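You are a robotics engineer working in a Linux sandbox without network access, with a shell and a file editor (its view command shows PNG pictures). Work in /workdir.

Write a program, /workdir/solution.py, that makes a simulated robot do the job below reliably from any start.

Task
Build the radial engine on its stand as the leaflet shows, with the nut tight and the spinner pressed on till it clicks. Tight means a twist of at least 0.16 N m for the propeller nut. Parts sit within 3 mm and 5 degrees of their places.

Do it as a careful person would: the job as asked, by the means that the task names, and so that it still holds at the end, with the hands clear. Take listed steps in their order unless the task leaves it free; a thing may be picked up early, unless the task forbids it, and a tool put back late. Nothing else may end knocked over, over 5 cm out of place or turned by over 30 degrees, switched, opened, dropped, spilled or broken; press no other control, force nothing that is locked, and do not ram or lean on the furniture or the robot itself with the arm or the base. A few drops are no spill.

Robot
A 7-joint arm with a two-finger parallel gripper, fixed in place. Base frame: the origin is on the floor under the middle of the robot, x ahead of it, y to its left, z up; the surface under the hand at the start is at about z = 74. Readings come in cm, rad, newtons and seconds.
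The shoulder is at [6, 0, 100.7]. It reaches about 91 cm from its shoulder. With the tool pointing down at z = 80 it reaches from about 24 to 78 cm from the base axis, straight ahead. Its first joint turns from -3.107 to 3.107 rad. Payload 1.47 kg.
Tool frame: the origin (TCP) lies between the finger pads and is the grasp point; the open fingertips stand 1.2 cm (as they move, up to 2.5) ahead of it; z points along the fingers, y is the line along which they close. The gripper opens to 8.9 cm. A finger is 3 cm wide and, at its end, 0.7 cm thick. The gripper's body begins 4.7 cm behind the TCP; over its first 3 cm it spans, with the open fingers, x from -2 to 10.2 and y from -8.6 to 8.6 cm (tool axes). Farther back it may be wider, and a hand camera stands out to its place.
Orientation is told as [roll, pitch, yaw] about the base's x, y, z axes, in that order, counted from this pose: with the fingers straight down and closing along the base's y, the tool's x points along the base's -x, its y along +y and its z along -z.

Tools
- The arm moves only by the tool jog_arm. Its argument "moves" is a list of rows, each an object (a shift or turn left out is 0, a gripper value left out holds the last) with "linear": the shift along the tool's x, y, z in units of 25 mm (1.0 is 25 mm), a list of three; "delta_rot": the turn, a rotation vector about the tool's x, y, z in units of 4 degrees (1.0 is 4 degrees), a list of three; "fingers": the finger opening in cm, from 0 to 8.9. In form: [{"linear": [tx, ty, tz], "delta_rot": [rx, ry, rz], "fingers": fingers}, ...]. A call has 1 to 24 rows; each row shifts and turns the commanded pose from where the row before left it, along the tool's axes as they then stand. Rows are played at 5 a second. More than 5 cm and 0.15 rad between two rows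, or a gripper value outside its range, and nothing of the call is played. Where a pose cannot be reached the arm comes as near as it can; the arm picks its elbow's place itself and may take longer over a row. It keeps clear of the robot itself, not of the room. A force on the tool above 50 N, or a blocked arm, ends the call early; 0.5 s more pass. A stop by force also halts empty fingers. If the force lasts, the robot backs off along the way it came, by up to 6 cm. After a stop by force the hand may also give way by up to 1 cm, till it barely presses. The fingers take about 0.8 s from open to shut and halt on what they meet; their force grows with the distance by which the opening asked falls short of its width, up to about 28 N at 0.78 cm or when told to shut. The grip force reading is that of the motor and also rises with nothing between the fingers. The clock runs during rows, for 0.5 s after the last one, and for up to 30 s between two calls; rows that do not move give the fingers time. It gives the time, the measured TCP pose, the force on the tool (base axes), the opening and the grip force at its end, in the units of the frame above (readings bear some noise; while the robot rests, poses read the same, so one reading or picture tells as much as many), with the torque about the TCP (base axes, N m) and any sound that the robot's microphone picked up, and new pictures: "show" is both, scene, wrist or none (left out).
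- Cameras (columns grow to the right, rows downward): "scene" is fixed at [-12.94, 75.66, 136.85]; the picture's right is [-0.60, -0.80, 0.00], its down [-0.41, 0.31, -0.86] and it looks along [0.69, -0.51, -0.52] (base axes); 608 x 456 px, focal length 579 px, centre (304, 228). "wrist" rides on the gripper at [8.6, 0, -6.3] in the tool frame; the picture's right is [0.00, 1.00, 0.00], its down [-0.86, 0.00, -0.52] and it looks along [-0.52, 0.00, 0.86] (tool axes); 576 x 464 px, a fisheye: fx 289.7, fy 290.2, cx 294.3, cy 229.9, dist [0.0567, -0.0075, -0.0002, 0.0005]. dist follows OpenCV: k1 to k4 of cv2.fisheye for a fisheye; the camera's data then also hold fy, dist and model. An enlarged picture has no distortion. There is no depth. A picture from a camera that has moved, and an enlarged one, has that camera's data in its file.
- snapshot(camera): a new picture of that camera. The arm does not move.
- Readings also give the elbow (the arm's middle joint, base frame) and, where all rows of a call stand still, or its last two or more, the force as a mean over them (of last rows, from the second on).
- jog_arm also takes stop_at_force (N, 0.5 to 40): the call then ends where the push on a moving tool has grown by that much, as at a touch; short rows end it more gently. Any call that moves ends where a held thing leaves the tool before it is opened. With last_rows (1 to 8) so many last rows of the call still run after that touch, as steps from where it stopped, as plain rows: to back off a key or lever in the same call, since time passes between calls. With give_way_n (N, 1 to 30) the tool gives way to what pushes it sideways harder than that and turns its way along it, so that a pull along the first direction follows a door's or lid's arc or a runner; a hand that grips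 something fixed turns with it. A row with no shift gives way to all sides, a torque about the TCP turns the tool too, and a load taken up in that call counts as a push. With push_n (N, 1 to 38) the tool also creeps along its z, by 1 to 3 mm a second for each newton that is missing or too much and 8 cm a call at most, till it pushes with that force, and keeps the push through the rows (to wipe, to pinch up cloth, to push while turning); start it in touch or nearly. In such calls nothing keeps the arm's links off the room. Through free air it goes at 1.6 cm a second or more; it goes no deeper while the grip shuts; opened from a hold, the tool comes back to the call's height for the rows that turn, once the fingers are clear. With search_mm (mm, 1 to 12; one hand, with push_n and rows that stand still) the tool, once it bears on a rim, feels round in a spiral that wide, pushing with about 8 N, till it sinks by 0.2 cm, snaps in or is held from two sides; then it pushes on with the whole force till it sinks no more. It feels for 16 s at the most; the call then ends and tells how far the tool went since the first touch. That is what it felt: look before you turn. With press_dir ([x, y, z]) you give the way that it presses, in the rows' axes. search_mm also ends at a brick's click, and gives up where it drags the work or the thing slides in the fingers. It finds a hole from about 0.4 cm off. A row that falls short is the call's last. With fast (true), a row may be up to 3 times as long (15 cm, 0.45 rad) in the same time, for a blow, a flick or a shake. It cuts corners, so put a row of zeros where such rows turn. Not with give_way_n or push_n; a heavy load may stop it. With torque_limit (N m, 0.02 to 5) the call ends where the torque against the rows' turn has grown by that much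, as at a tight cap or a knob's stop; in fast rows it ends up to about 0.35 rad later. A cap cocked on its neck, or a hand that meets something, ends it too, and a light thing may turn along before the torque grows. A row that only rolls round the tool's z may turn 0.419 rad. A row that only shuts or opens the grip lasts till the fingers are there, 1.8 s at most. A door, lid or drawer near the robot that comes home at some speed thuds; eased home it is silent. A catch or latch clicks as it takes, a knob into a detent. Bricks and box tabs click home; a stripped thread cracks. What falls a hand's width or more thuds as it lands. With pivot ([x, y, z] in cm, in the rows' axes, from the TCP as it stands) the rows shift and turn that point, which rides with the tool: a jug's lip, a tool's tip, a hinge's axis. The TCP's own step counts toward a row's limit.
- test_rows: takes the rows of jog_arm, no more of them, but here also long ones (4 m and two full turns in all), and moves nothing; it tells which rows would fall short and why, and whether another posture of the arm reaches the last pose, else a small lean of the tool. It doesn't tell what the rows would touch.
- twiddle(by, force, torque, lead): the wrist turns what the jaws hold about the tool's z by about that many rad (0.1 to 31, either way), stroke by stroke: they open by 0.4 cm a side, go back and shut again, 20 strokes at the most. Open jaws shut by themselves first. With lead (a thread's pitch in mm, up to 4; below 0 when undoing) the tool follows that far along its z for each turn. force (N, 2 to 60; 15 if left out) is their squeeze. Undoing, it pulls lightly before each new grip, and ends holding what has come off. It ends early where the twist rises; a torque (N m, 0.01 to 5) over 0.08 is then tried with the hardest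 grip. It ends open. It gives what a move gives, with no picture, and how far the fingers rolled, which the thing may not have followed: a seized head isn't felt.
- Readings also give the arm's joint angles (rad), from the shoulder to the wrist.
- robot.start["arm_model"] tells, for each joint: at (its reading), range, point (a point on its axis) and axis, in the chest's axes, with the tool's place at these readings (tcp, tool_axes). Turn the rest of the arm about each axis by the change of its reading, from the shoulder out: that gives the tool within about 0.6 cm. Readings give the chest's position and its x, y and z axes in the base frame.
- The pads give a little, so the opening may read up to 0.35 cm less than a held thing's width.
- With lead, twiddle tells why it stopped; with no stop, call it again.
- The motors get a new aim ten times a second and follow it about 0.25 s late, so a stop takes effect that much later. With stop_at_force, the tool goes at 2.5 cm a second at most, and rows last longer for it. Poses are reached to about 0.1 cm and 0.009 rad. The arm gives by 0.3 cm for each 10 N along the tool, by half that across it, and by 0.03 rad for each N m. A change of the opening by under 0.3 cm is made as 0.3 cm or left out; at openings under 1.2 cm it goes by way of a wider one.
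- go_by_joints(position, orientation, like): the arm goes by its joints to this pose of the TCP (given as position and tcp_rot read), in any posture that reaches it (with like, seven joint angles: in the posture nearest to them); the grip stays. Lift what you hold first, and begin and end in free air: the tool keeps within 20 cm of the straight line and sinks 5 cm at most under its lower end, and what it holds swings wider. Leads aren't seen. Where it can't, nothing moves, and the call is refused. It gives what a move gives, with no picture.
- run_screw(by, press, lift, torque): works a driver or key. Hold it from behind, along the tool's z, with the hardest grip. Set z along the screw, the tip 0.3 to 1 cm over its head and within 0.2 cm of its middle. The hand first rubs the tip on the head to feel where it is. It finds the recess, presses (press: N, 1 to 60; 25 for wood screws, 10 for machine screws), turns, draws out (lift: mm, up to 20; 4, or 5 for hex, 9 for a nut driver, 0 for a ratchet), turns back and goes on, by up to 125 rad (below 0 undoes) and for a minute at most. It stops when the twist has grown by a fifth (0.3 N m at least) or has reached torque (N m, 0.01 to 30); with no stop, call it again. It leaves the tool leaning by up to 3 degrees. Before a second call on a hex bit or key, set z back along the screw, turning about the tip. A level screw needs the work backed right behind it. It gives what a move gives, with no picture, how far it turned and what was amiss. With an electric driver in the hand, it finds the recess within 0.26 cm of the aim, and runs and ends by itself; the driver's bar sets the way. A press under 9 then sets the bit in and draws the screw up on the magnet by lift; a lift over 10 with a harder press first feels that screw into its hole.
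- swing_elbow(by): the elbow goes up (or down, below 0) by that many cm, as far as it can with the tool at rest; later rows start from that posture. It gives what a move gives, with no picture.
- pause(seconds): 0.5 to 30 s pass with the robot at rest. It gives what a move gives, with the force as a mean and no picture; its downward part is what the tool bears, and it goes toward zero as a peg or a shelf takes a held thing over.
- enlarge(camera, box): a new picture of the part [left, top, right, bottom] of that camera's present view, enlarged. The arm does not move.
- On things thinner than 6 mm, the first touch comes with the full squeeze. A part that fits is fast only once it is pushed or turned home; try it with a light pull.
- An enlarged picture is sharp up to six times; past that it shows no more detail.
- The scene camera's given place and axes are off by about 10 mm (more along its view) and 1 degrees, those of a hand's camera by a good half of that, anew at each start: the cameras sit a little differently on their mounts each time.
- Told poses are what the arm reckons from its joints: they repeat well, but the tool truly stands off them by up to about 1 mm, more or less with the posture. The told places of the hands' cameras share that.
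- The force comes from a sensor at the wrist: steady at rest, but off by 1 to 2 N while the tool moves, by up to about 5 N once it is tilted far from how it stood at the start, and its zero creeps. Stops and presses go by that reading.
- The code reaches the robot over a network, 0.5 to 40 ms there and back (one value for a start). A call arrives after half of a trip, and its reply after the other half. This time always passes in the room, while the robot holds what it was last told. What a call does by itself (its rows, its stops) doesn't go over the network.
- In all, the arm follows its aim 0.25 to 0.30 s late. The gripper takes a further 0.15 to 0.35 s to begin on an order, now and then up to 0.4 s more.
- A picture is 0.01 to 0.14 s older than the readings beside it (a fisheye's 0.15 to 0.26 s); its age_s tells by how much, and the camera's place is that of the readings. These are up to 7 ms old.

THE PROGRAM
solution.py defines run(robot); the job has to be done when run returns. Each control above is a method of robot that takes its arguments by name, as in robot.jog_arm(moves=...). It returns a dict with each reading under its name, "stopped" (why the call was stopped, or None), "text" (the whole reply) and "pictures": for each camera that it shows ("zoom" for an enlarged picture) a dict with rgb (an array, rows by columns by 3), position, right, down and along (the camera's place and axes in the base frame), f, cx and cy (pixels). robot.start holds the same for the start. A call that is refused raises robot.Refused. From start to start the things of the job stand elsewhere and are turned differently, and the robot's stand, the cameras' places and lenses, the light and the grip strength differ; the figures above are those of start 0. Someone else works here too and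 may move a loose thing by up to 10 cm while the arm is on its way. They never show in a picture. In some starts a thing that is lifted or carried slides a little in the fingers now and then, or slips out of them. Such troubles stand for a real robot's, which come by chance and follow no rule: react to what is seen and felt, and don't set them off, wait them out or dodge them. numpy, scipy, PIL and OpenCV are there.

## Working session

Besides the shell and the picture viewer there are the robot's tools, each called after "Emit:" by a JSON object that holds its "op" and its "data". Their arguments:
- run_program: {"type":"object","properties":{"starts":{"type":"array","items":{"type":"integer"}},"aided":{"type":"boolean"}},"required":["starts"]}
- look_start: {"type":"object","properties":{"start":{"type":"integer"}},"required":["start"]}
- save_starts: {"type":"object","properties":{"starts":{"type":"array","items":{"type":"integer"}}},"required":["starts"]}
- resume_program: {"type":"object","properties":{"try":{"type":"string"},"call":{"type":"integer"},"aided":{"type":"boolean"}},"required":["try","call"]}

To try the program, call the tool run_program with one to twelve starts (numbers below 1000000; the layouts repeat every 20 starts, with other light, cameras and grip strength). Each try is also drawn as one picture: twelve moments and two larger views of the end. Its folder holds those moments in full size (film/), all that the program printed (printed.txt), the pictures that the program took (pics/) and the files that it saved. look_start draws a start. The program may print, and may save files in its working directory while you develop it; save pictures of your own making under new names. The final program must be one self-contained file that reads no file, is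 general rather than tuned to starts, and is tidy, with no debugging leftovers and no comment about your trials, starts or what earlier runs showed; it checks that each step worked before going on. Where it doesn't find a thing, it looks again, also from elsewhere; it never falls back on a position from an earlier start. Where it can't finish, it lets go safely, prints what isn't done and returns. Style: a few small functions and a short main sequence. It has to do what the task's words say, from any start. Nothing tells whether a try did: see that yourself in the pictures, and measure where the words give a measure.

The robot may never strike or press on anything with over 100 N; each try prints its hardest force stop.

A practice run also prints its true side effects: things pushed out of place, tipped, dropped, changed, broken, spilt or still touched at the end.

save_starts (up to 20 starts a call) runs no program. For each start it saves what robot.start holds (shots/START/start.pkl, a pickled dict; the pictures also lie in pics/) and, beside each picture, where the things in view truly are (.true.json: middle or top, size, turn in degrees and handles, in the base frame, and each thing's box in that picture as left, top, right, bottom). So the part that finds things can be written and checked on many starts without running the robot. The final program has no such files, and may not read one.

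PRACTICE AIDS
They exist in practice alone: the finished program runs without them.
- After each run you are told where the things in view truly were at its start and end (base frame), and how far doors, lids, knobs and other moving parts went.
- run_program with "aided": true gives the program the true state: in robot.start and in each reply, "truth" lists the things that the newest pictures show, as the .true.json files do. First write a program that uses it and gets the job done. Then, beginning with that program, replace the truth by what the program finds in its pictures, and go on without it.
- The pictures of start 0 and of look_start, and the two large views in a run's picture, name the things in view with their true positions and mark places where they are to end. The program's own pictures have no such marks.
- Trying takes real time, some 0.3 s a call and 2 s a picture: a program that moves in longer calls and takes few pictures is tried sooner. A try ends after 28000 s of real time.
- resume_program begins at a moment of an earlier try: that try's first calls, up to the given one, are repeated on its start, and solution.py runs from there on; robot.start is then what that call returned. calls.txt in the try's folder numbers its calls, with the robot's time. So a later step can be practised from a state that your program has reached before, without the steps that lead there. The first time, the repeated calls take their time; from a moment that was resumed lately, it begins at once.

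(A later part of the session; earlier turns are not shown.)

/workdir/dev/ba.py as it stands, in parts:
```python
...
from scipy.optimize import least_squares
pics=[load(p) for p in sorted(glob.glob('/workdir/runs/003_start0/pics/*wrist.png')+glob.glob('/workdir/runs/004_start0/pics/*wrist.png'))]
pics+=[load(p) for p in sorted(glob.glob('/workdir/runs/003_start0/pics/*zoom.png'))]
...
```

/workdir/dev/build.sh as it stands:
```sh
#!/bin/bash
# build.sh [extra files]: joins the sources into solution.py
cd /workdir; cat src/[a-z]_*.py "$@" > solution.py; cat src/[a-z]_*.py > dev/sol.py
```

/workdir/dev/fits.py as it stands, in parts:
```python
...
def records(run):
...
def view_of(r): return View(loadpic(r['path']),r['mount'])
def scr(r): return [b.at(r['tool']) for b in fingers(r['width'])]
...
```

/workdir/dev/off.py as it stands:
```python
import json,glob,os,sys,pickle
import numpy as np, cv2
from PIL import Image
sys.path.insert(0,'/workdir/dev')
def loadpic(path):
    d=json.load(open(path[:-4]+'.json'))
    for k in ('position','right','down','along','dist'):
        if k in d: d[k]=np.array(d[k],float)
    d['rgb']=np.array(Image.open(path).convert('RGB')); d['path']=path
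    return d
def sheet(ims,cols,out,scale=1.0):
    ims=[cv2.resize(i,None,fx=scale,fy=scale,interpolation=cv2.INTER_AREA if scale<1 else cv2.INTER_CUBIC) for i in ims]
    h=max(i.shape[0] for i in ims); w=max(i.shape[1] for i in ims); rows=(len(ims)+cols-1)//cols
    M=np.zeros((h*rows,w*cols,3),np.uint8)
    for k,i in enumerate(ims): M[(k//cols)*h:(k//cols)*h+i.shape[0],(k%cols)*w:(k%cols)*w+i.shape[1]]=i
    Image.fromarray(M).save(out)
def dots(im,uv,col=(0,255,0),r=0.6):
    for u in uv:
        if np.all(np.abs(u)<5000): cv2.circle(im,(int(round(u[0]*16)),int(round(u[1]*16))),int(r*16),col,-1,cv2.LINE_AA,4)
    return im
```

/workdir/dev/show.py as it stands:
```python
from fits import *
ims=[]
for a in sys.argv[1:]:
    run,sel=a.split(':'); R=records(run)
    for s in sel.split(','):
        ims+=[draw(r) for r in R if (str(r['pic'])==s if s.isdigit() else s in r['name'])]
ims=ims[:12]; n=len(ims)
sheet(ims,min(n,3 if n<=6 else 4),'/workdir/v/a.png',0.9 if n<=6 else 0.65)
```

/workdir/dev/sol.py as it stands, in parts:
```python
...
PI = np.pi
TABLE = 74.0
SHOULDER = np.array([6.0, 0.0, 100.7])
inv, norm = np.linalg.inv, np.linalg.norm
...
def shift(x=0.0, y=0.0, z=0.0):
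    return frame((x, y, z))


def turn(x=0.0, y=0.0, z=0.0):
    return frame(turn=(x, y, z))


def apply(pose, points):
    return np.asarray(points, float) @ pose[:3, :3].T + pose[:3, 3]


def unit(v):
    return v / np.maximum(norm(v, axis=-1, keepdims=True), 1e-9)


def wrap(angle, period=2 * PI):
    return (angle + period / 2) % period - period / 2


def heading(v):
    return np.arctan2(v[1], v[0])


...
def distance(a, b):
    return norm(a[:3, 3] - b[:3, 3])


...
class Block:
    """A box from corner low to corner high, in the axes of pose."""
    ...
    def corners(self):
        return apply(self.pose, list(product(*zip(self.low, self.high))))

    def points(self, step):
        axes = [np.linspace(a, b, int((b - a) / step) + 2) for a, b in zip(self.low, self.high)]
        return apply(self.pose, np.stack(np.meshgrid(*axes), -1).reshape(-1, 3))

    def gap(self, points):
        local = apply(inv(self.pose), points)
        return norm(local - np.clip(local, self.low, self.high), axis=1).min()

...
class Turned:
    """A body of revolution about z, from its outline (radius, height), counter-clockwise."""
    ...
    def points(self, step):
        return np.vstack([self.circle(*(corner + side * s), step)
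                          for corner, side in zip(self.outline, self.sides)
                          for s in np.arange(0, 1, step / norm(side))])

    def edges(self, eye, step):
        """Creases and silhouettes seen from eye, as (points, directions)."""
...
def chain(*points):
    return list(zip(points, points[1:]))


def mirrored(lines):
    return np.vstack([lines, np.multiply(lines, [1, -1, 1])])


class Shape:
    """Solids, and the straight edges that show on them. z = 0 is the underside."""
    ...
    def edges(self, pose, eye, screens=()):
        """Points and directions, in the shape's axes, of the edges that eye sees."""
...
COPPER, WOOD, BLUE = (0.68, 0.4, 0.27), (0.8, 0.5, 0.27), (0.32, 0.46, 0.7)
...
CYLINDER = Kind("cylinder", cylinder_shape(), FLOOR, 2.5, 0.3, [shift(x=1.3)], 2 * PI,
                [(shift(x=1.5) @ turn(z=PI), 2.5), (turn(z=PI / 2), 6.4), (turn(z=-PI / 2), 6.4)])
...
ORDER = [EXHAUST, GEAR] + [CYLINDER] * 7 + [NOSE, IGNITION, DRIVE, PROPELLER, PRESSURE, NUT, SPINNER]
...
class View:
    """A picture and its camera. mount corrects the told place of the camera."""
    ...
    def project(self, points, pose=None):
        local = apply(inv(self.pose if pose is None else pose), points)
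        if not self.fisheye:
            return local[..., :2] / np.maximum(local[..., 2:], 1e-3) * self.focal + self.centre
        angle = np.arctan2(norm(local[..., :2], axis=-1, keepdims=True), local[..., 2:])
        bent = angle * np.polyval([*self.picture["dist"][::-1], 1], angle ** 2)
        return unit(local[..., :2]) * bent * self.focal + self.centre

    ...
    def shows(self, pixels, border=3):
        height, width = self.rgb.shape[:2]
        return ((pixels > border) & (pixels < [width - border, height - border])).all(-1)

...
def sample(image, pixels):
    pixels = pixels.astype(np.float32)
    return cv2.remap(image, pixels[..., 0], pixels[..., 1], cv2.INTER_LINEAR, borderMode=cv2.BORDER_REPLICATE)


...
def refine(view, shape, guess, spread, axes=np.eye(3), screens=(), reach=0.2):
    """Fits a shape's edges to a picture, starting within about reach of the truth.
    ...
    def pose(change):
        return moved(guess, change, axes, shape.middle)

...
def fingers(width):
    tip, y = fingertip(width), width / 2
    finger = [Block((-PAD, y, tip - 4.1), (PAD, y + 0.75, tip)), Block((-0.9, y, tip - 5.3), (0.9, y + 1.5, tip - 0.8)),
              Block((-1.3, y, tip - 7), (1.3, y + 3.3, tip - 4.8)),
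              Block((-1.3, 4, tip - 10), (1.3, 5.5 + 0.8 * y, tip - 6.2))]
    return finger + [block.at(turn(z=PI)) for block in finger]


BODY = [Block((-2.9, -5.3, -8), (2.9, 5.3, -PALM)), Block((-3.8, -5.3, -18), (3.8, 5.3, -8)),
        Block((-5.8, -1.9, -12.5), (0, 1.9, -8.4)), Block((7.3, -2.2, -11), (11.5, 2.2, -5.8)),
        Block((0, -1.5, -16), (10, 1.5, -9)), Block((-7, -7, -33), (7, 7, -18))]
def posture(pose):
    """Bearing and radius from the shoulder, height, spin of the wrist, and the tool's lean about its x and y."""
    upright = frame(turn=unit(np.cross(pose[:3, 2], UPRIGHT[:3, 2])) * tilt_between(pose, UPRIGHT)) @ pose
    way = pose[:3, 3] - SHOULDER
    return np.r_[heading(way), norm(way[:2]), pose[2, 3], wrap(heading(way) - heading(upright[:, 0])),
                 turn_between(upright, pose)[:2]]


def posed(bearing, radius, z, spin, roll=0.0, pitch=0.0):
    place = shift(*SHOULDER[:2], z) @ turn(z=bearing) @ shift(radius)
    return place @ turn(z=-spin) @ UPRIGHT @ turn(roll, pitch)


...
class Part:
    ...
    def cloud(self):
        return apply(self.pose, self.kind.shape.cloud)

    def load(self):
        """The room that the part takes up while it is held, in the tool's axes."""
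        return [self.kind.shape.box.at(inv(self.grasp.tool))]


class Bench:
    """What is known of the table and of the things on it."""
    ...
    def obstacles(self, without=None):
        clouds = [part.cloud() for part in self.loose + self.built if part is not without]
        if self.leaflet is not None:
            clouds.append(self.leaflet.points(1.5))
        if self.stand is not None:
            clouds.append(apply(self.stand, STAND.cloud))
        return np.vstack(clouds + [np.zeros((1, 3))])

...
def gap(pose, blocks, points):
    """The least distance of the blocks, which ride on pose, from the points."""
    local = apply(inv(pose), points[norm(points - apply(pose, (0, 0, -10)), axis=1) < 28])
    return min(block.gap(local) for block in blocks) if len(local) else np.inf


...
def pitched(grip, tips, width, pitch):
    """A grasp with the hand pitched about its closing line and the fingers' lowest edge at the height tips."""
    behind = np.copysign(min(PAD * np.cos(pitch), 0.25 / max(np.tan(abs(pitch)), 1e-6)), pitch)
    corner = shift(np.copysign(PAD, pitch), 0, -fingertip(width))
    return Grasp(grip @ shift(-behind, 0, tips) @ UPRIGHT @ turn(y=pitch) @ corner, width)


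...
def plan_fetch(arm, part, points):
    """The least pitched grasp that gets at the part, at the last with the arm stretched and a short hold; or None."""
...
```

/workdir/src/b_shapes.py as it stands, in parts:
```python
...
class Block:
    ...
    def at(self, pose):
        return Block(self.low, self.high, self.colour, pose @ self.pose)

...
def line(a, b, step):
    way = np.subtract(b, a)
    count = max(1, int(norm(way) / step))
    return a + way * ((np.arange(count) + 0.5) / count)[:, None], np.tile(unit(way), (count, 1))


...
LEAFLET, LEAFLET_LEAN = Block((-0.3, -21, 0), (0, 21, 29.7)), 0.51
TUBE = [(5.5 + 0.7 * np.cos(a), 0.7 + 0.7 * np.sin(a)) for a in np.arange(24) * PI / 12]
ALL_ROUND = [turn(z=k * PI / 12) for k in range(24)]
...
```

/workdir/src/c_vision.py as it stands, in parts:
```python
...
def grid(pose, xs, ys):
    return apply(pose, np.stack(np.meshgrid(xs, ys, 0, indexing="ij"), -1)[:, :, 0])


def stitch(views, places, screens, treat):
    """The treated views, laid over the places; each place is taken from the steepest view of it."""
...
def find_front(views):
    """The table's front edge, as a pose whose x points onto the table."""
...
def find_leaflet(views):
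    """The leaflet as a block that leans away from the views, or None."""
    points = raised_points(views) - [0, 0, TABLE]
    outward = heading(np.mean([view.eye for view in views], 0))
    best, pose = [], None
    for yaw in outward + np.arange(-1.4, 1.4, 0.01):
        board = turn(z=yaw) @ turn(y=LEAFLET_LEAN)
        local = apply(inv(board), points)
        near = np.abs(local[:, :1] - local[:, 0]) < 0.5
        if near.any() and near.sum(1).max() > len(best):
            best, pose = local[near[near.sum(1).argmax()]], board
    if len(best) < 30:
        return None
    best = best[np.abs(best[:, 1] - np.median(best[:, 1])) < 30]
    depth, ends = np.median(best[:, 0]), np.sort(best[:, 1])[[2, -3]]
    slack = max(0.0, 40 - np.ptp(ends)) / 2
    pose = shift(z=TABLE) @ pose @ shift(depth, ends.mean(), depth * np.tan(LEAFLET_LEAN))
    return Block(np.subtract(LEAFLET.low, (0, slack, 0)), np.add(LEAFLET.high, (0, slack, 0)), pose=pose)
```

```bash
cd /workdir/dev && cat > t2.py <<'E'
from fits import *
R=[]
for d in sorted(glob.glob('/workdir/runs/021*'))+sorted(glob.glob('/workdir/runs/019*')):
    rs=[r for r in records(os.path.basename(d)) if r['name']=='exhaust ring']
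    R+=rs[:1]
V=[view_of(r) for r in R]
for R0,a,b in [(5.5,.7,.7),(5.55,.65,.7),(5.6,.6,.7),(5.55,.65,.65),(5.6,.6,.6),(5.55,.6,.7),(5.58,.62,.7),(5.6,.65,.7)]:
    sh=Shape([Turned([(R0+a*np.cos(t),b+b*np.sin(t)) for t in np.arange(24)*PI/12],COPPER)])
    out=[refine(v,sh,r['pose'],(.5,.5,.3,0,0,0),screens=scr(r)) for r,v in zip(R,V)]
    print(R0,a,b,np.array([o[1] for o in out]),np.mean([o[1] for o in out]).round(3),np.mean([o[0][2,3]-74 for o in out]).round(2))
E
python t2.py
cat > t3.py <<'E'
from fits import *
def bench_of(run,i=-1):
    B=[]
    with open(glob.glob(f'/workdir/runs/{run}*')[0]+'/points.pkl','rb') as f:
        while True:
            try: B.append(pickle.load(f))
            except EOFError: break
    d=B[i]; K={k.name:k for k in ORDER}
    b=Bench(d['bearing']); b.front,b.stand=d['front'],d['stand']; b.leaflet=Block(*d['leaflet'][:2],pose=d['leaflet'][2])
    b.loose=[Part(K[a],p) for a,p in d['loose']]; b.built=[Part(K[a],p) for a,p in d['built']]
    return b
if __name__=='__main__':
  for run in ('021_start5','021_start6'):
    b=bench_of(run)
    class A: aim=posed(0.3,54,100,0)
    for p in b.loose:
        if p.kind is CYLINDER:
            print(run,p.pose[:3,3],'r',norm(p.pose[:2,3]-SHOULDER[:2]).round(1),'rel yaw',wrap(heading(p.pose[:,0])-heading(p.pose[:3,3]-SHOULDER)).round(2))
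            print(' with obstacles',plan_fetch(A,p,b.obstacles(p)) is not None,' without',plan_fetch(A,p,np.zeros((1,3))) is not None, 'leaflet gap',b.leaflet.gap(p.cloud()).round(1), [(o.kind.name,round(cKDTree(o.cloud()).query(p.cloud())[0].min(),1)) for o in b.loose if o is not p and distance(o.pose,p.pose)<20])
E
python t3.py
```

```text
5.5 0.7 0.7 [0.71 0.67 0.7  0.46 0.69 0.7  0.48 0.7  0.7  0.35 0.69 0.72] 0.63 0.08
5.55 0.65 0.7 [0.66 0.66 0.65 0.45 0.7  0.68 0.64 0.66 0.62 0.35 0.65 0.67] 0.617 0.05
5.6 0.6 0.7 [0.76 0.74 0.73 0.47 0.74 0.72 0.69 0.72 0.73 0.31 0.74 0.74] 0.675 0.03
5.55 0.65 0.65 [0.62 0.61 0.59 0.44 0.58 0.59 0.53 0.57 0.54 0.41 0.6  0.6 ] 0.558 0.11
5.6 0.6 0.6 [0.71 0.7  0.7  0.48 0.71 0.69 0.55 0.69 0.7  0.37 0.69 0.7 ] 0.64 0.14
5.55 0.6 0.7 [0.75 0.75 0.73 0.47 0.74 0.72 0.67 0.73 0.73 0.35 0.74 0.74] 0.677 0.13
5.58 0.62 0.7 [0.73 0.74 0.71 0.46 0.72 0.7  0.67 0.7  0.69 0.33 0.72 0.72] 0.657 0.03
5.6 0.65 0.7 [0.65 0.7  0.65 0.45 0.69 0.67 0.68 0.63 0.62 0.3  0.65 0.66] 0.613 -0.06
021_start5 [43.  58.1 74. ] r 68.9 rel yaw 1.63
 with obstacles True  without True leaflet gap 34.0 [('propeller', np.float64(13.7)), ('cylinder', np.float64(5.7))]
021_start5 [54.82 55.98 74.  ] r 74.3 rel yaw -0.41
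 with obstacles True  without True leaflet gap 25.5 [('propeller', np.float64(2.2)), ('cylinder', np.float64(5.7))]
021_start5 [78.71 42.54 74.  ] r 84.2 rel yaw 1.45
 with obstacles False  without True leaflet gap 6.0 []
021_start6 [42.31 50.51 74.  ] r 62.2 rel yaw -0.08
 with obstacles True  without True leaflet gap 37.6 [('cylinder', np.float64(3.7))]
021_start6 [49.3  49.07 74.  ] r 65.4 rel yaw 0.68
 with obstacles True  without True leaflet gap 30.2 [('cylinder', np.float64(3.7))]
021_start6 [77.65 40.69 74.  ] r 82.4 rel yaw -2.65
 with obstacles False  without True leaflet gap 5.3 [('propeller', np.float64(7.1))]
```

```bash
cd /workdir/dev && cat > t4.py <<'E'
from t3 import *
for run in ('021_start5','021_start6'):
    b=bench_of(run)
    print(run,'leaflet',b.leaflet.low,b.leaflet.high,b.leaflet.pose[:3,3],np.degrees(heading(b.leaflet.pose[:,0])),'front',b.front[:3,3],np.degrees(heading(b.front[:,0])))
    p=[p for p in b.loose if p.kind is CYLINDER and norm(p.pose[:2,3]-SHOULDER[:2])>80][0]
    pts=np.vstack([b.obstacles(p),p.cloud()])
    for (grip,width) in [(CYLINDER.grips[0],2.5)]+list(CYLINDER.spare):
        for pitch in (0.2,0.4,0.55,0.7,0.85,1.0):
            g=pitched(grip,0.3,width,pitch); tool=p.pose@g.tool
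            flange = apply(tool, (0, 0, -24.7)) - SHOULDER
            st = norm(flange - 7.6 * unit(flange - (flange @ tool[:3, 2]) * tool[:3, 2]))
            if st<66:
                bl=BODY+fingers(g.opening)
                print('  ',width,pitch,'spin',posture(tool)[3].round(2),'stretch',round(st,1),'gap',[round(gap(tool,[x],pts),1) for x in bl[:6]],round(gap(tool,bl[6:],pts),1),'low',round(min(apply(tool,x.corners())[:,2].min() for x in bl)-74,2))
E
python t4.py; python - <<'E'
import sys; sys.path.insert(0,'/workdir/dev')
from PIL import Image
a=[Image.open(f'/workdir/shots/{s}/pics/000_scene.png') for s in (5,6)]
im=Image.new('RGB',(1216,456)); [im.paste(x,(608*i,0)) for i,x in enumerate(a)]; im.save('/workdir/v/a.png')
E
```

```text
021_start5 leaflet [ -0.3  -22.79   0.  ] [ 0.   22.79 29.7 ] [73.37 12.52 74.  ] 1.5398708055065318 front [33.07 18.63 74.  ] 0.39395521524358684
   6.4 0.55 spin 0.12 stretch 65.2 gap [np.float64(0.3), np.float64(1.0), np.float64(4.3), np.float64(5.3), np.float64(4.9), np.float64(5.7)] 0.0 low 0.68
   6.4 0.7 spin 0.13 stretch 63.0 gap [np.float64(0.0), np.float64(1.1), np.float64(4.3), np.float64(5.0), np.float64(5.0), np.float64(7.8)] 0.0 low 0.64
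   6.4 0.85 spin 0.13 stretch 61.5 gap [np.float64(0.0), np.float64(1.5), np.float64(4.4), np.float64(4.7), np.float64(5.1), np.float64(6.5)] 0.0 low 0.59
   6.4 1.0 spin 0.13 stretch 60.8 gap [np.float64(0.0), np.float64(2.2), np.float64(4.1), np.float64(4.4), np.float64(5.1), np.float64(3.1)] 0.0 low 0.54
021_start6 leaflet [ -0.3 -23.1   0. ] [ 0.  23.1 29.7] [77.68  9.57 74.  ] 0.2213300258841734 front [38.06  9.74 74.  ] -0.351627769248177
   2.5 0.4 spin -0.5 stretch 65.6 gap [np.float64(1.8), np.float64(3.3), np.float64(6.5), np.float64(9.1), np.float64(7.2), np.float64(6.9)] 0.4 low 0.41
   2.5 0.55 spin -0.5 stretch 63.1 gap [np.float64(1.6), np.float64(3.4), np.float64(6.5), np.float64(8.4), np.float64(7.1), np.float64(7.8)] 0.0 low 0.41
   2.5 0.7 spin -0.51 stretch 61.1 gap [np.float64(1.6), np.float64(3.7), np.float64(5.4), np.float64(7.7), np.float64(7.2), np.float64(8.9)] 0.0 low 0.39
   2.5 0.85 spin -0.51 stretch 59.5 gap [np.float64(1.6), np.float64(3.6), np.float64(3.9), np.float64(7.2), np.float64(7.3), np.float64(7.1)] 0.0 low 0.38
   2.5 1.0 spin -0.51 stretch 58.5 gap [np.float64(1.3), np.float64(2.8), np.float64(2.4), np.float64(6.8), np.float64(7.2), np.float64(2.2)] 0.0 low 0.37
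```

View /workdir/v/a.png

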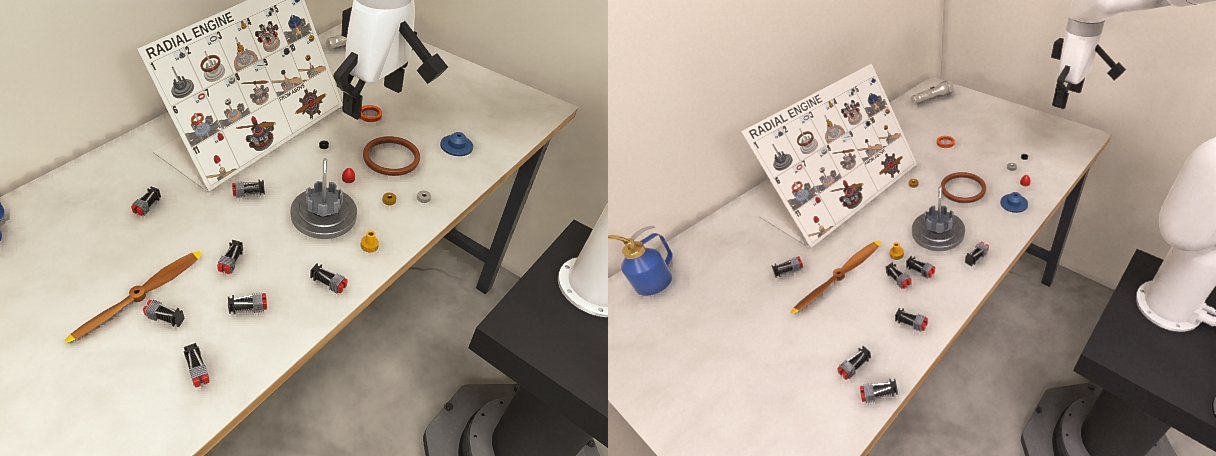

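```bash
cd /workdir/dev && cat off.py | head -40; cat > t5.py <<'E'
from t3 import *
def sweep_views(run):
    d=glob.glob(f'/workdir/runs/{run}*')[0]
    m=records(run)[-1]['mount']
    P=sorted(glob.glob(d+'/pics/*wrist.png'),key=lambda p:int(os.path.basename(p).split('_')[0]))[1:7]
    return [View(loadpic(p),m) for p in P]
if __name__=='__main__':
  ims=[]
  SH=Shape([Block((-0.05,-21,0),(0,21,0.1))],mirrored(chain((0,0,0),(0,21,0),(0,21,29.7),(0,0,29.7))),step=0.7)
  for run in sys.argv[1:]:
    b=bench_of(run,0); V=sweep_views(run)
    for v in V[1:5]:
        P,_=SH.edges(b.leaflet.pose,v.eye); ims.append(dots(v.rgb.copy(),v.project(apply(b.leaflet.pose,P)),r=1.0))
  sheet(ims,4,'/workdir/v/a.png',0.7)
E
python t5.py 021_start5 021_start6
```

```text
import json,glob,os,sys,pickle
import numpy as np, cv2
from PIL import Image
sys.path.insert(0,'/workdir/dev')
def loadpic(path):
    d=json.load(open(path[:-4]+'.json'))
    for k in ('position','right','down','along','dist'):
        if k in d: d[k]=np.array(d[k],float)
    d['rgb']=np.array(Image.open(path).convert('RGB')); d['path']=path
    return d
def sheet(ims,cols,out,scale=1.0):
    ims=[cv2.resize(i,None,fx=scale,fy=scale,interpolation=cv2.INTER_AREA if scale<1 else cv2.INTER_CUBIC) for i in ims]
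    h=max(i.shape[0] for i in ims); w=max(i.shape[1] for i in ims); rows=(len(ims)+cols-1)//cols
    M=np.zeros((h*rows,w*cols,3),np.uint8)
    for k,i in enumerate(ims): M[(k//cols)*h:(k//cols)*h+i.shape[0],(k%cols)*w:(k%cols)*w+i.shape[1]]=i
    Image.fromarray(M).save(out)
def dots(im,uv,col=(0,255,0),r=0.6):
    for u in uv:
        if np.all(np.abs(u)<5000): cv2.circle(im,(int(round(u[0]*16)),int(round(u[1]*16))),int(r*16),col,-1,cv2.LINE_AA,4)
    return im
```

View /workdir/v/a.png

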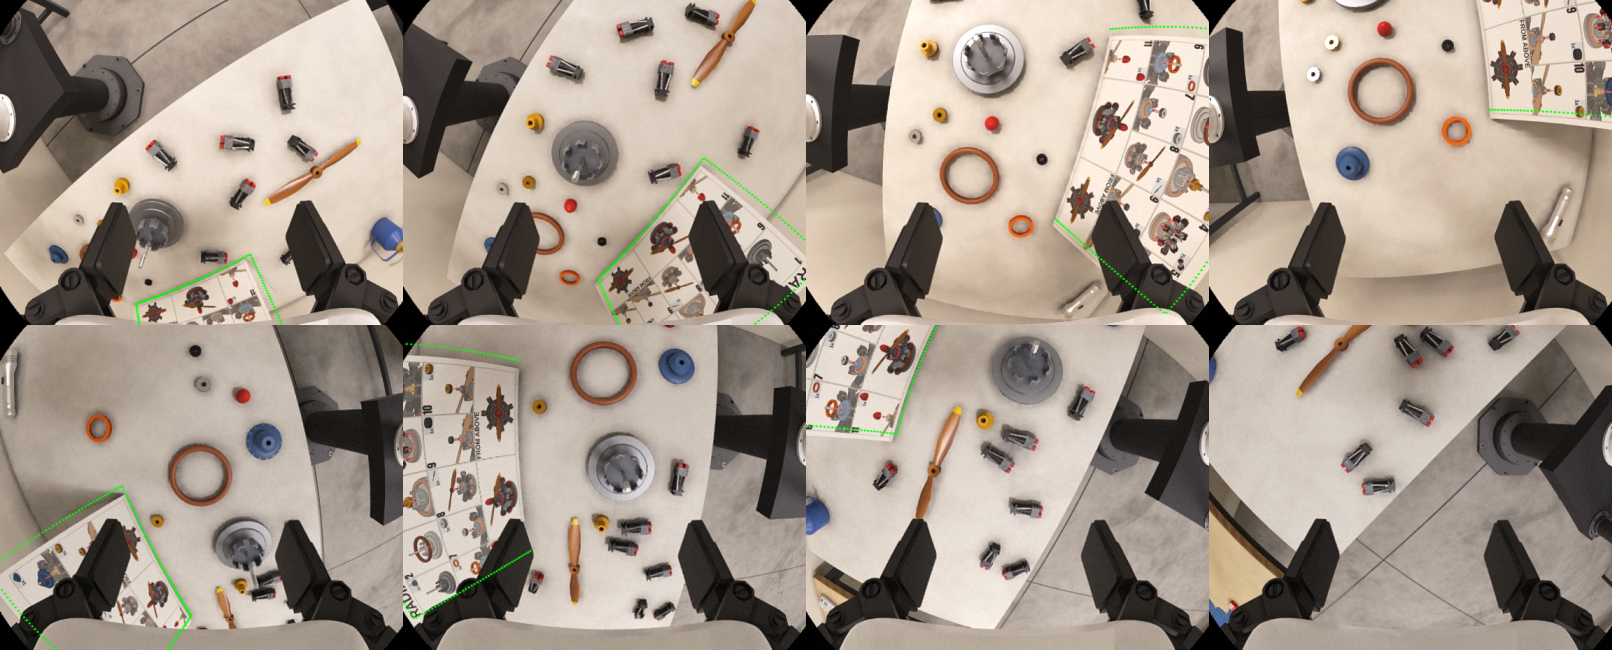

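```bash
cd /workdir/dev && cat > t6.py <<'E'
from t5 import *
ims=[]
for run in sys.argv[1:]:
    b=bench_of(run,0); V=sweep_views(run)
    pl=apply(b.leaflet.pose,np.stack(np.meshgrid(0,np.arange(26,-26,-0.1),np.arange(32,-2,-0.1),indexing='ij'),-1)[0]).transpose(1,0,2)
    for v in V[1:5]:
        px=v.project(pl); ok=v.shows(px)&(px[...,1]<v.centre[1]+40)
        im=sample(v.rgb,px); im[~ok]//=2; ims.append(im)
sheet(ims,4,'/workdir/v/a.png',0.8)
E
python t6.py 021_start5 021_start6 021_start9
```

```text
(no output)
```

View /workdir/v/a.png

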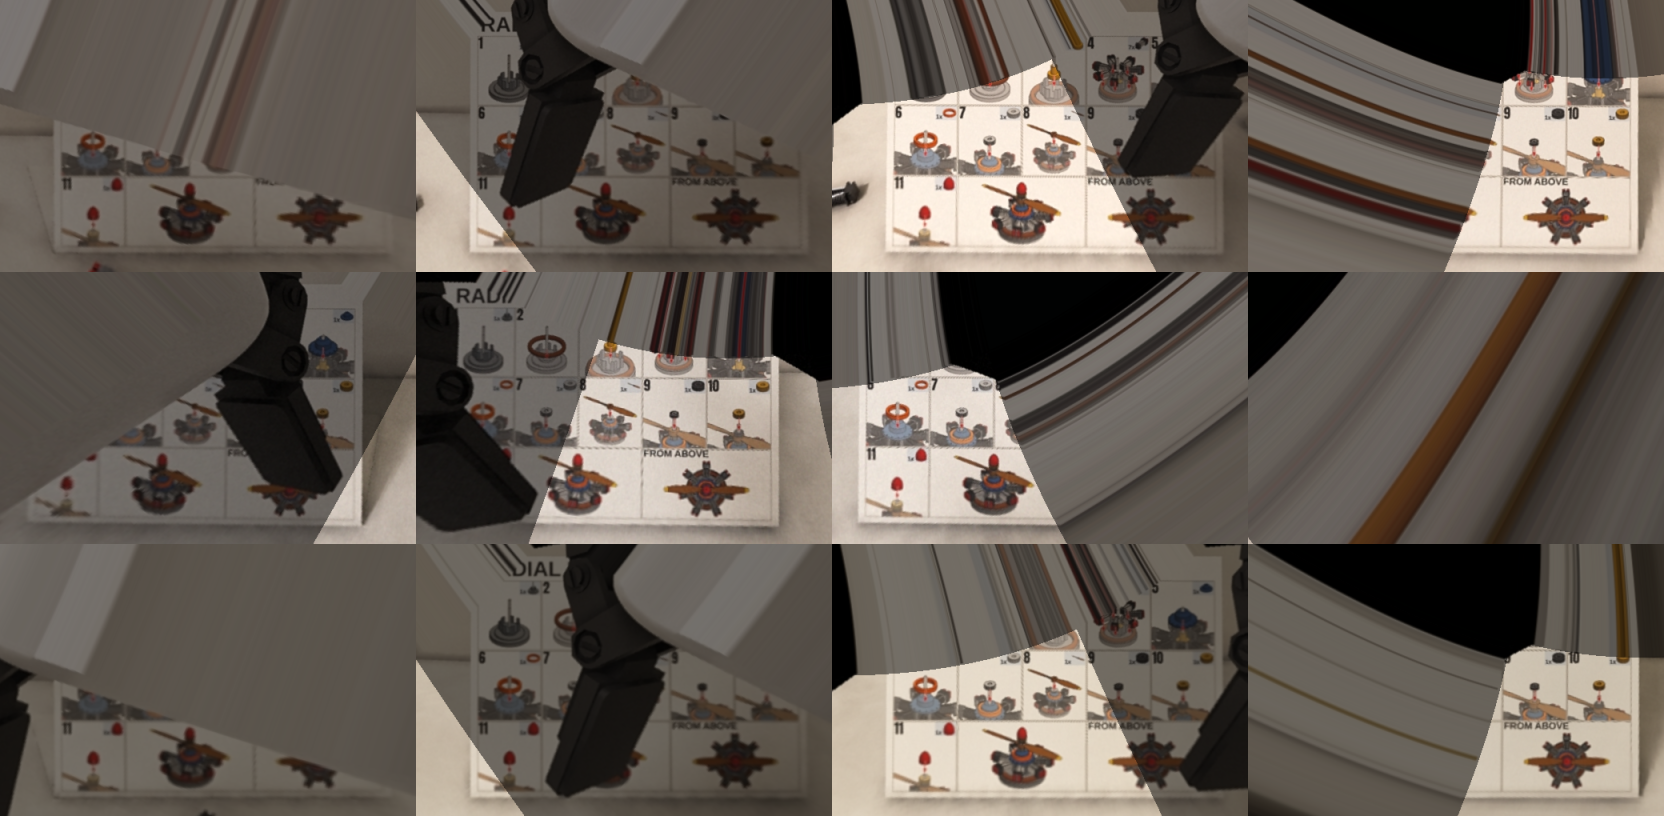

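```bash
cd /workdir && python - <<'E'
import re
p='src/c_vision.py'; s=open(p).read()
old=s[s.index("    best = best[np.abs(best[:, 1] - np.median(best[:, 1])) < 30]"):]
new='''    depth, side, _ = np.median(best, 0)
    pose = shift(z=TABLE) @ pose @ shift(depth, side, depth * np.tan(LEAFLET_LEAN))
    across = np.arange(-40, 40, 0.1)
    face = stitch(views, grid(pose @ turn(y=-PI / 2), np.arange(1, 16, 0.2), across), [], lambda image: image)
    rules = np.minimum(np.median(np.abs(np.gradient(np.log(face.mean(2) + 1), axis=1)), axis=0), 0.01)
    borders = np.abs(np.abs(across) - LEAFLET.high[1] + 0.4) < 0.6
    return LEAFLET.at(pose @ shift(y=across[np.correlate(rules, borders, "same").argmax()]))
'''
s=s.replace(old,new+"\n\n"); open(p,'w').write(s)
p='src/b_shapes.py'; s=open(p).read()
s=s.replace("TUBE = [(5.5 + 0.7 * np.cos(a), 0.7 + 0.7 * np.sin(a))","TUBE = [(5.6 + 0.6 * np.cos(a), 0.7 + 0.7 * np.sin(a))"); open(p,'w').write(s)
E
bash dev/build.sh; cd dev; cat > t6.py <<'E'
from t5 import *
ims=[]
for run in sys.argv[1:]:
    V=sweep_views(run); L=find_leaflet(V); F=find_front(V)
    print(run,apply(inv(F),L.pose[:3,3]),np.degrees(heading(L.pose[:,0])-heading(F[:,0])).round(1))
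    im=stitch(V,grid(L.pose@turn(y=-PI/2),np.arange(16,-2,-0.1),np.arange(26,-26,-0.1)),[],lambda i:i).astype(np.uint8).copy()
    for x in (50,470): cv2.line(im,(x,0),(x,60),(0,255,0),1)
    ims.append(im)
sheet(ims,3,'/workdir/v/a.png',0.9)
E
python t6.py 019_start{1,2,3,4} 021_start{3,5,6,7,8,9,10,11}
```

```text
019_start1 [42.01  7.34  0.  ] 0.9
019_start2 [39.09 -2.18  0.  ] -5.2
019_start3 [40.37 10.21  0.  ] 2.6
019_start4 [35.62 -0.33  0.  ] -8.0
021_start3 [39.84 13.67  0.  ] 2.3
021_start5 [40.3  -8.82 -0.  ] 1.1
021_start6 [39.61  1.09  0.  ] 0.6
021_start7 [41.46 -2.91  0.  ] -10.6
021_start8 [42.82  3.86  0.  ] 1.7
021_start9 [ 40.25 -10.16   0.  ] 4.0
021_start10 [36.01 17.67  0.  ] 2.0
021_start11 [42.24  9.9   0.  ] 8.3
```

View /workdir/v/a.png

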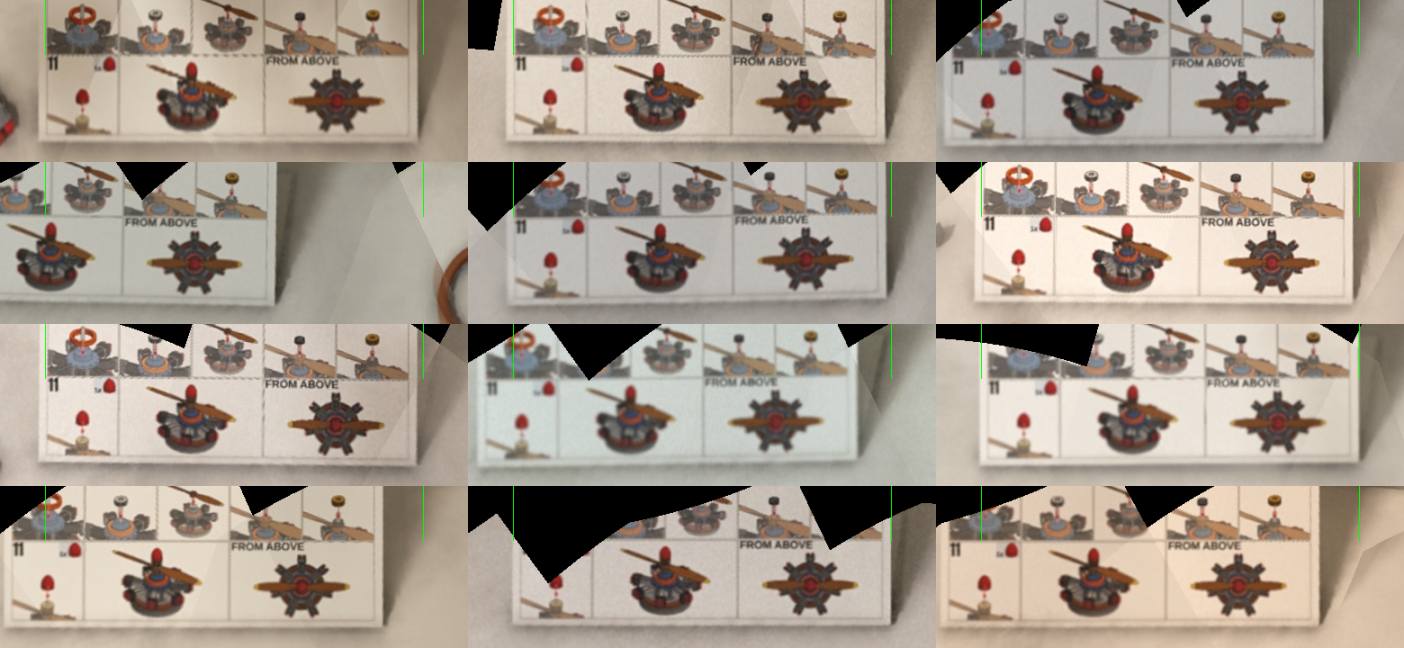

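```bash
cd /workdir && python - <<'E'
p='src/c_vision.py'; s=open(p).read()
old=s[s.index("    across = np.arange(-40, 40, 0.1)"):]
new='''    across = np.arange(-40, 40, 0.1)
    row = stitch(views, grid(pose @ turn(y=-PI / 2), np.arange(1.5, 9, 0.2), across), [], lambda image: image)
    light = np.log(row.mean(2) + 1)
    darker = np.median(np.minimum(np.roll(light, 4, 1), np.roll(light, -4, 1)) - light, axis=0).clip(0, 0.05)
    rules = (np.abs(across[:, None] - LEAFLET_RULES) < 0.15).any(1)
    return LEAFLET.at(pose @ shift(y=across[np.correlate(darker, rules, "same").argmax()]))
'''
s=s.replace(old,new+"\n\n"); open(p,'w').write(s)
p='src/b_shapes.py'; s=open(p).read()
s=s.replace("TUBE = [","LEAFLET_RULES = (20.2, 12.1, -4.05, -20.2)  # the upright lines in its lowest row of pictures\nTUBE = ["); open(p,'w').write(s)
E
bash dev/build.sh; cd dev; python t6.py 019_start{1,2,3,4} 021_start{3,5,6,7,8,9,10,11} >/dev/null; cat > t7.py <<'E'
from t5 import *
for run in ('021_start5','021_start6'):
    b=bench_of(run); b.leaflet=find_leaflet(sweep_views(run))
    class A: aim=posed(0.3,54,100,0)
    p=[p for p in b.loose if p.kind is CYLINDER and norm(p.pose[:2,3]-SHOULDER[:2])>80][0]
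    g=plan_fetch(A,p,b.obstacles(p)); print(g and (g.width,posture(p.pose@g.tool)))
    pts=b.obstacles(p)
    for (grip,width) in [(CYLINDER.grips[0],2.5)]+list(CYLINDER.spare):
        for pitch in (0.2,0.4,0.55,0.7,0.85,1.0):
            g=pitched(grip,0.3,width,pitch); tool=p.pose@g.tool
            flange = apply(tool, (0, 0, -24.7)) - SHOULDER
            st = norm(flange - 7.6 * unit(flange - (flange @ tool[:3, 2]) * tool[:3, 2]))
            if st<66:
                bl=BODY+fingers(g.opening)
                print('  ',width,pitch,'stretch',round(st,1),[np.array([gap(tool@shift(z=-k),[x],pts) for x in bl]).min().round(1).item() for k in (0,2,4.5,8)],np.array([gap(tool,[x],pts) for x in bl]).argmin())
E
python t7.py
```

```text
None
   6.4 0.55 stretch 65.2 [0.6, 0.6, 0.9, 3.0] 9
   6.4 0.7 stretch 63.0 [0.3, 0.3, 1.2, 3.5] 9
   6.4 0.85 stretch 61.5 [0.0, 0.0, 1.7, 3.3] 9
   6.4 1.0 stretch 60.8 [0.0, 0.0, 1.6, 3.0] 9
None
   2.5 0.4 stretch 65.6 [0.7, 0.7, 2.0, 3.9] 9
   2.5 0.55 stretch 63.1 [0.1, 0.7, 2.2, 4.1] 9
   2.5 0.7 stretch 61.1 [0.0, 0.9, 2.6, 4.0] 9
   2.5 0.85 stretch 59.5 [0.1, 1.0, 2.5, 4.0] 9
   2.5 1.0 stretch 58.5 [0.1, 1.0, 1.7, 1.7] 9
```

View /workdir/v/a.png

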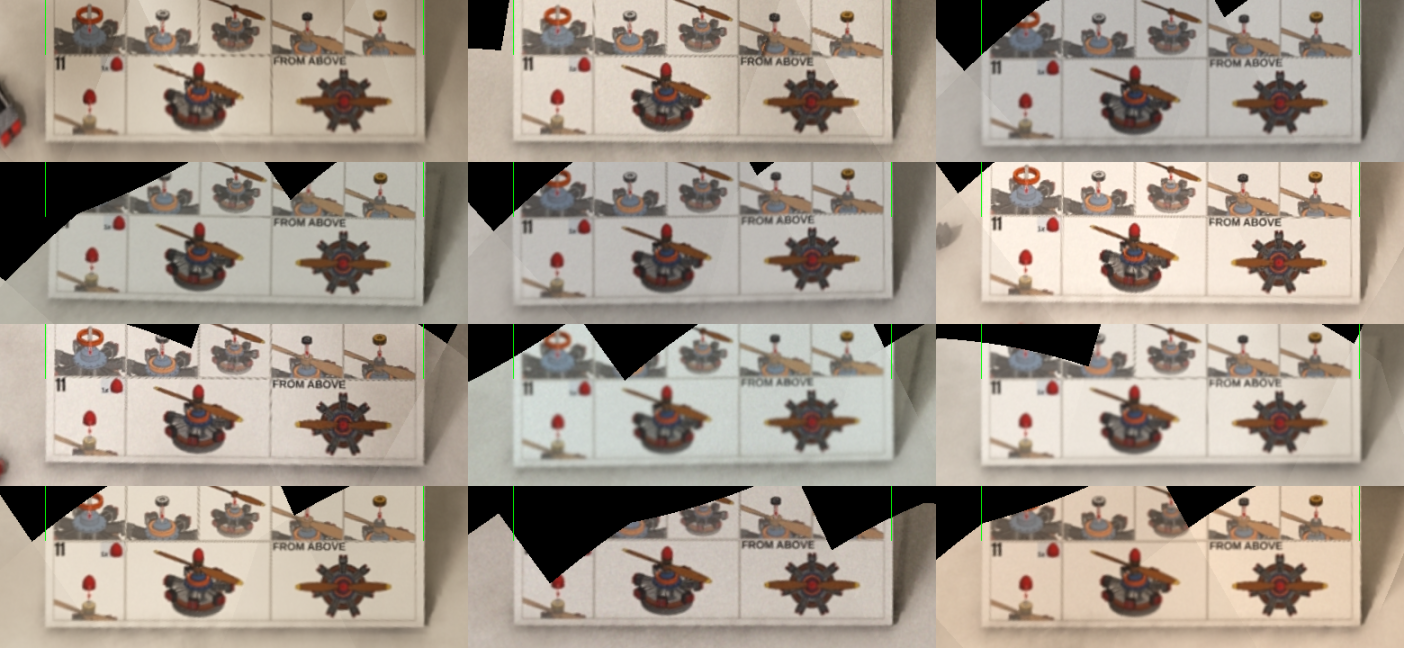

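```bash
cd /workdir && sed -n 192,208p runs/021_start8/log.txt | cut -c1-200; grep -h "fit propeller" runs/019*/log.txt runs/021_start{7,10}/log.txt | cut -c1-150; cd dev; python show.py 021_start8:propeller 021_start7:propeller 021_start6:exhaust >/dev/null; python - <<'E'
import sys; sys.argv=['','021_start8:436,445,449,459','021_start7:propeller']
E
```

```text
[420 t694]   fit propeller q=0.68 d=[ 0.13 -0.02  0.  ] r(deg)=[-0.   0.   0.3] err [-0.04  0.04  0.05] yaw 0.1 truetilt 0
[426 t704] take (0.0s) propeller post [-0.07 77.16 81.27 -0.38 -0.    0.41] w 2.61 q [-0.07  1.01 -0.04  1.08  0.3   0.7  -0.6 ] F [-0.5, -0.1, -0.3]
[431 t714] set_down (0.0s) post [-0.12 58.96 84.45 -0.4  -0.    0.4 ] w 4.21 q [-0.18  0.37  0.04  2.07  0.41  0.36 -0.78] F [-0.2, 0.1, -0.1]
[435 t720]   fit propeller q=0.52 d=[-0.17 -0.11 -0.  ] r(deg)=[0.   0.   6.17] err [-0.04  0.02  0.05] yaw -4.7 truetilt 0
[441 t730] take (0.0s) propeller post [-0.11 61.76 80.91  0.29  0.01  0.  ] w 2.61 q [ 0.11  0.69 -0.27  1.56  0.22  0.92  0.15] F [0.1, -0.3, -0.2]
[441 t730] plan_seat (0.0s) drop 0.00
[444 t736]   fit propeller q=0.52 d=[-0.09 -0.03  0.05] r(deg)=[ 0.32 -0.59  0.55] err [-0.17 -0.1  -0.06] yaw -5.9 truetilt 1
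[447 t740]     feel False left [-0.01 -0.11  0.53] F [-1.0, -2.3, -0.5] M [0.01, 0.03, -0.01]
[448 t742] sink (0.0s) True goal 3.40 h 3.49
[448 t742] enter (0.7s) post [-0.38 52.03 90.25 -1.17 -0.01  0.01] w 2.61 q [-0.2   0.23 -0.2   1.96  0.07  0.95 -1.22] F [-1.2, -2.8, 1.0]
[449 t743] sink (0.0s) True goal 2.00 h 1.98
[450 t745]     feel False left [-0.01  0.01  0.78] F [-1.4, -2.9, 1.0] M [0.04, 0.04, -0.01]
[451 t746]     feel False left [ 0.   -0.01  0.76] F [-0.7, -1.7, 0.5] M [0.04, 0.02, -0.01]
[452 t747] sink (0.0s) True goal 0.40 h 0.38
[453 t748] sink (0.0s) True goal -0.10 h -0.09
[459 t755]   fit propeller q=0.35 d=[1.01 0.06 0.05] r(deg)=[2.28 0.   1.48] err [0.89 0.15 0.11] yaw -4.6 truetilt 0
[459 t755] install TROUBLE the propeller does not sit right post [-0.37 52.02 92.68 -1.17 -0.    0.02] w 8.89 q [-0.2   0.2  -0.19  1.92  0.06  1.02 -1.22] F [0.1, -0.4, 0.2]
[366 t591]   fit propeller q=0.70 d=[-0.13 -0.03 -0.01] r(deg)=[-0.    0.   -0.35] err [-0.15 -0.02  0.01] yaw 0.7 truetilt 0
[375 t606]   fit propeller q=0.80 d=[-0.08 -0.06  0.19] r(deg)=[-0.15 -0.38 -0.36] err [-0.21 -0.16 -0.18] yaw 0.3 truetilt 0
[391 t626]   fit propeller q=0.64 d=[ 0.04 -0.03  0.01] r(deg)=[-0.74 -0.41 -0.57] err [-0.1  -0.06  0.03] yaw 0.4 truetilt 0
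[421 t674]   fit propeller nut q=0.76 d=[ 0.02 -0.01 -0.01] r(deg)=[-0. -0.  0.] err [-0.19 -0.01  0.01] yaw 0.0 truetilt 0
[430 t690]   fit propeller nut q=0.86 d=[-0.12 -0.    0.  ] r(deg)=[0.06 0.19 0.  ] err [-0.19 -0.01 -0.02] yaw 0.0 truetilt 0
[437 t750]   fit propeller nut q=0.81 d=[-0.01  0.03  0.  ] r(deg)=[-0.42  0.06  0.  ] err [-0.15 -0.01 -0.03] yaw 0.0 truetilt 0
[442 t806]   fit propeller nut q=0.83 d=[ 0.05  0.01 -0.02] r(deg)=[0.08 0.49 0.  ] err [-0.09 -0.03 -0.02] yaw 0.0 truetilt 0
[447 t860]   fit propeller nut q=0.81 d=[-0.   -0.01  0.06] r(deg)=[-0.26 -0.38 -0.  ] err [-0.14 -0.04 -0.02] yaw 0.0 truetilt 0
[453 t867]   fit propeller nut q=0.76 d=[-0.02  0.03  0.03] r(deg)=[-0.84 -0.1   0.  ] err [-0.15 -0.   -0.05] yaw 0.0 truetilt 0
[431 t702]   fit propeller q=0.79 d=[ 0.31  0.27 -0.02] r(deg)=[-0.    0.    0.71] err [-0.26  0.01  0.07] yaw 0.6 truetilt 0
[446 t727]   fit propeller q=0.75 d=[-0.02  0.05 -0.02] r(deg)=[-0. -0.  1.] err [-0.2   0.1   0.06] yaw 0.6 truetilt 0
[455 t742]   fit propeller q=0.77 d=[-0.09 -0.08  0.14] r(deg)=[-0.17 -0.33 -0.26] err [-0.17 -0.06 -0.14] yaw 0.2 truetilt 0
[471 t762]   fit propeller q=0.65 d=[-0.05  0.04 -0.01] r(deg)=[ 0.3   0.78 -0.42] err [-0.26  0.06  0.07] yaw 0.6 truetilt 0
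[499 t805]   fit propeller nut q=0.80 d=[-0.07 -0.01 -0.01] r(deg)=[ 0. -0.  0.] err [-0.26  0.04  0.07] yaw 0.0 truetilt 0
[508 t819]   fit propeller nut q=0.89 d=[-0.07 -0.11  0.09] r(deg)=[-0.03  0.62 -0.  ] err [-0.21  0.04 -0.12] yaw 0.0 truetilt 0
[515 t879]   fit propeller nut q=0.83 d=[-0.05  0.01 -0.01] r(deg)=[-0.43 -0.57 -0.  ] err [-0.26  0.14 -0.08] yaw 0.0 truetilt 0
[520 t934]   fit propeller nut q=0.85 d=[ 0.02  0.08 -0.03] r(deg)=[-1.01  0.   -0.  ] err [-0.19  0.2  -0.09] yaw 0.0 truetilt 0
[525 t988]   fit propeller nut q=0.83 d=[-0.09 -0.04 -0.03] r(deg)=[ 0.25 -0.33 -0.  ] err [-0.3   0.09 -0.1 ] yaw 0.0 truetilt 0
[531 t994]   fit propeller nut q=0.76 d=[-0.02 -0.02 -0.01] r(deg)=[-0.04 -1.37 -0.  ] err [-0.22  0.1  -0.03] yaw 0.0 truetilt 0
[408 t652]   fit propeller q=0.61 d=[ 0.06  0.09 -0.  ] r(deg)=[ 0.    0.   -1.72] err [ 0.14 -0.12  0.05] yaw -0.4 truetilt 0
[423 t678]   fit propeller q=0.46 d=[ 0.06 -0.17 -0.  ] r(deg)=[ 0.   -0.   -4.81] err [ 0.13 -0.11  0.05] yaw 16.9 truetilt 0
[432 t693]   fit propeller q=0.45 d=[-0.19  0.07  0.12] r(deg)=[ 0.25 -1.09 -0.02] err [ 0.24 -0.16 -0.17] yaw 13.2 truetilt 0
[441 t704]   fit propeller q=0.46 d=[0.02 0.02 0.03] r(deg)=[0.28 0.14 0.07] err [ 0.3  -0.18 -0.14] yaw 13.0 truetilt 1
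[455 t723]   fit propeller q=0.41 d=[0.01 0.03 0.02] r(deg)=[-0.23 -0.    0.34] err [ 0.06 -0.08  0.04] yaw 14.5 truetilt 0
[500 t794]   fit propeller nut q=0.79 d=[-0.14 -0.09 -0.  ] r(deg)=[ 0. -0.  0.] err [ 0.08 -0.06  0.05] yaw 0.0 truetilt 0
[509 t810]   fit propeller nut q=0.88 d=[-0.04  0.09  0.09] r(deg)=[0.25 0.14 0.01] err [ 0.01 -0.04 -0.07] yaw 0.0 truetilt 0
[516 t870]   fit propeller nut q=0.79 d=[ 0.    0.   -0.01] r(deg)=[-0.56 -0.64 -0.  ] err [ 0.05 -0.01 -0.05] yaw 0.0 truetilt 0
[521 t929]   fit propeller nut q=0.80 d=[-0.02 -0.01 -0.22] r(deg)=[-0.83 -0.22 -0.  ] err [ 0.03 -0.02 -0.  ] yaw 0.0 truetilt 0
[526 t984]   fit propeller nut q=0.79 d=[ 0.03 -0.   -0.07] r(deg)=[ 0.73 -0.35  0.  ] err [ 0.08 -0.01 -0.01] yaw 0.0 truetilt 0
[532 t990]   fit propeller nut q=0.75 d=[ 0.04 -0.01  0.12] r(deg)=[ 0.85 -1.01  0.  ] err [ 0.09 -0.02  0.04] yaw 0.0 truetilt 0
[407 t642]   fit propeller q=0.73 d=[ 0.12  0.12 -0.  ] r(deg)=[ 0.  0. -1.] err [-0.16  0.06  0.05] yaw 0.5 truetilt 0
[441 t709]   fit propeller q=0.66 d=[ 0.37 -0.06 -0.  ] r(deg)=[0.   0.   0.68] err [-0.27  0.06  0.05] yaw 0.4 truetilt 0
[456 t733]   fit propeller q=0.49 d=[-0.08 -0.02 -0.  ] r(deg)=[-0.    0.   -2.85] err [-0.23  0.04  0.05] yaw 29.9 truetilt 0
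[465 t748]   fit propeller q=0.52 d=[-0.02 -0.08 -0.01] r(deg)=[ 0.28 -0.33  1.04] err [-0.14 -0.06 -0.04] yaw 13.3 truetilt 0
[479 t765]   fit propeller q=0.48 d=[-0.05  0.    0.02] r(deg)=[-0.32  0.51 -0.27] err [-0.2   0.09  0.05] yaw 13.1 truetilt 0
[508 t816]   fit propeller nut q=0.80 d=[ 0.01  0.11 -0.  ] r(deg)=[-0.  0.  0.] err [-0.22  0.12  0.05] yaw 0.0 truetilt 0
[523 t840]   fit propeller nut q=0.79 d=[-0.09 -0.03 -0.  ] r(deg)=[-0. -0.  0.] err [-0.13  0.08  0.05] yaw 0.0 truetilt 0
[532 t855]   fit propeller nut q=0.89 d=[-0.01  0.04  0.03] r(deg)=[-0.05  0.19 -0.  ] err [-0.19  0.14 -0.08] yaw 0.0 truetilt 0
[539 t922]   fit propeller nut q=0.82 d=[-0.05 -0.    0.09] r(deg)=[ 0.62 -0.12 -0.  ] err [-0.19  0.09 -0.04] yaw 0.0 truetilt 0
[544 t979]   fit propeller nut q=0.83 d=[0.01 0.02 0.09] r(deg)=[-0.61 -0.07  0.  ] err [-0.14  0.12 -0.01] yaw 0.0 truetilt 0
[549 t1043]   fit propeller nut q=0.81 d=[-0.05  0.03  0.06] r(deg)=[ 0.55 -0.38  0.  ] err [-0.2   0.12 -0.  ] yaw 0.0 truetilt 0
[555 t1049]   fit propeller nut q=0.77 d=[-0.04 -0.01  0.06] r(deg)=[ 0.73 -0.48  0.  ] err [-0.19  0.09 -0.01] yaw 0.0 truetilt 0
```

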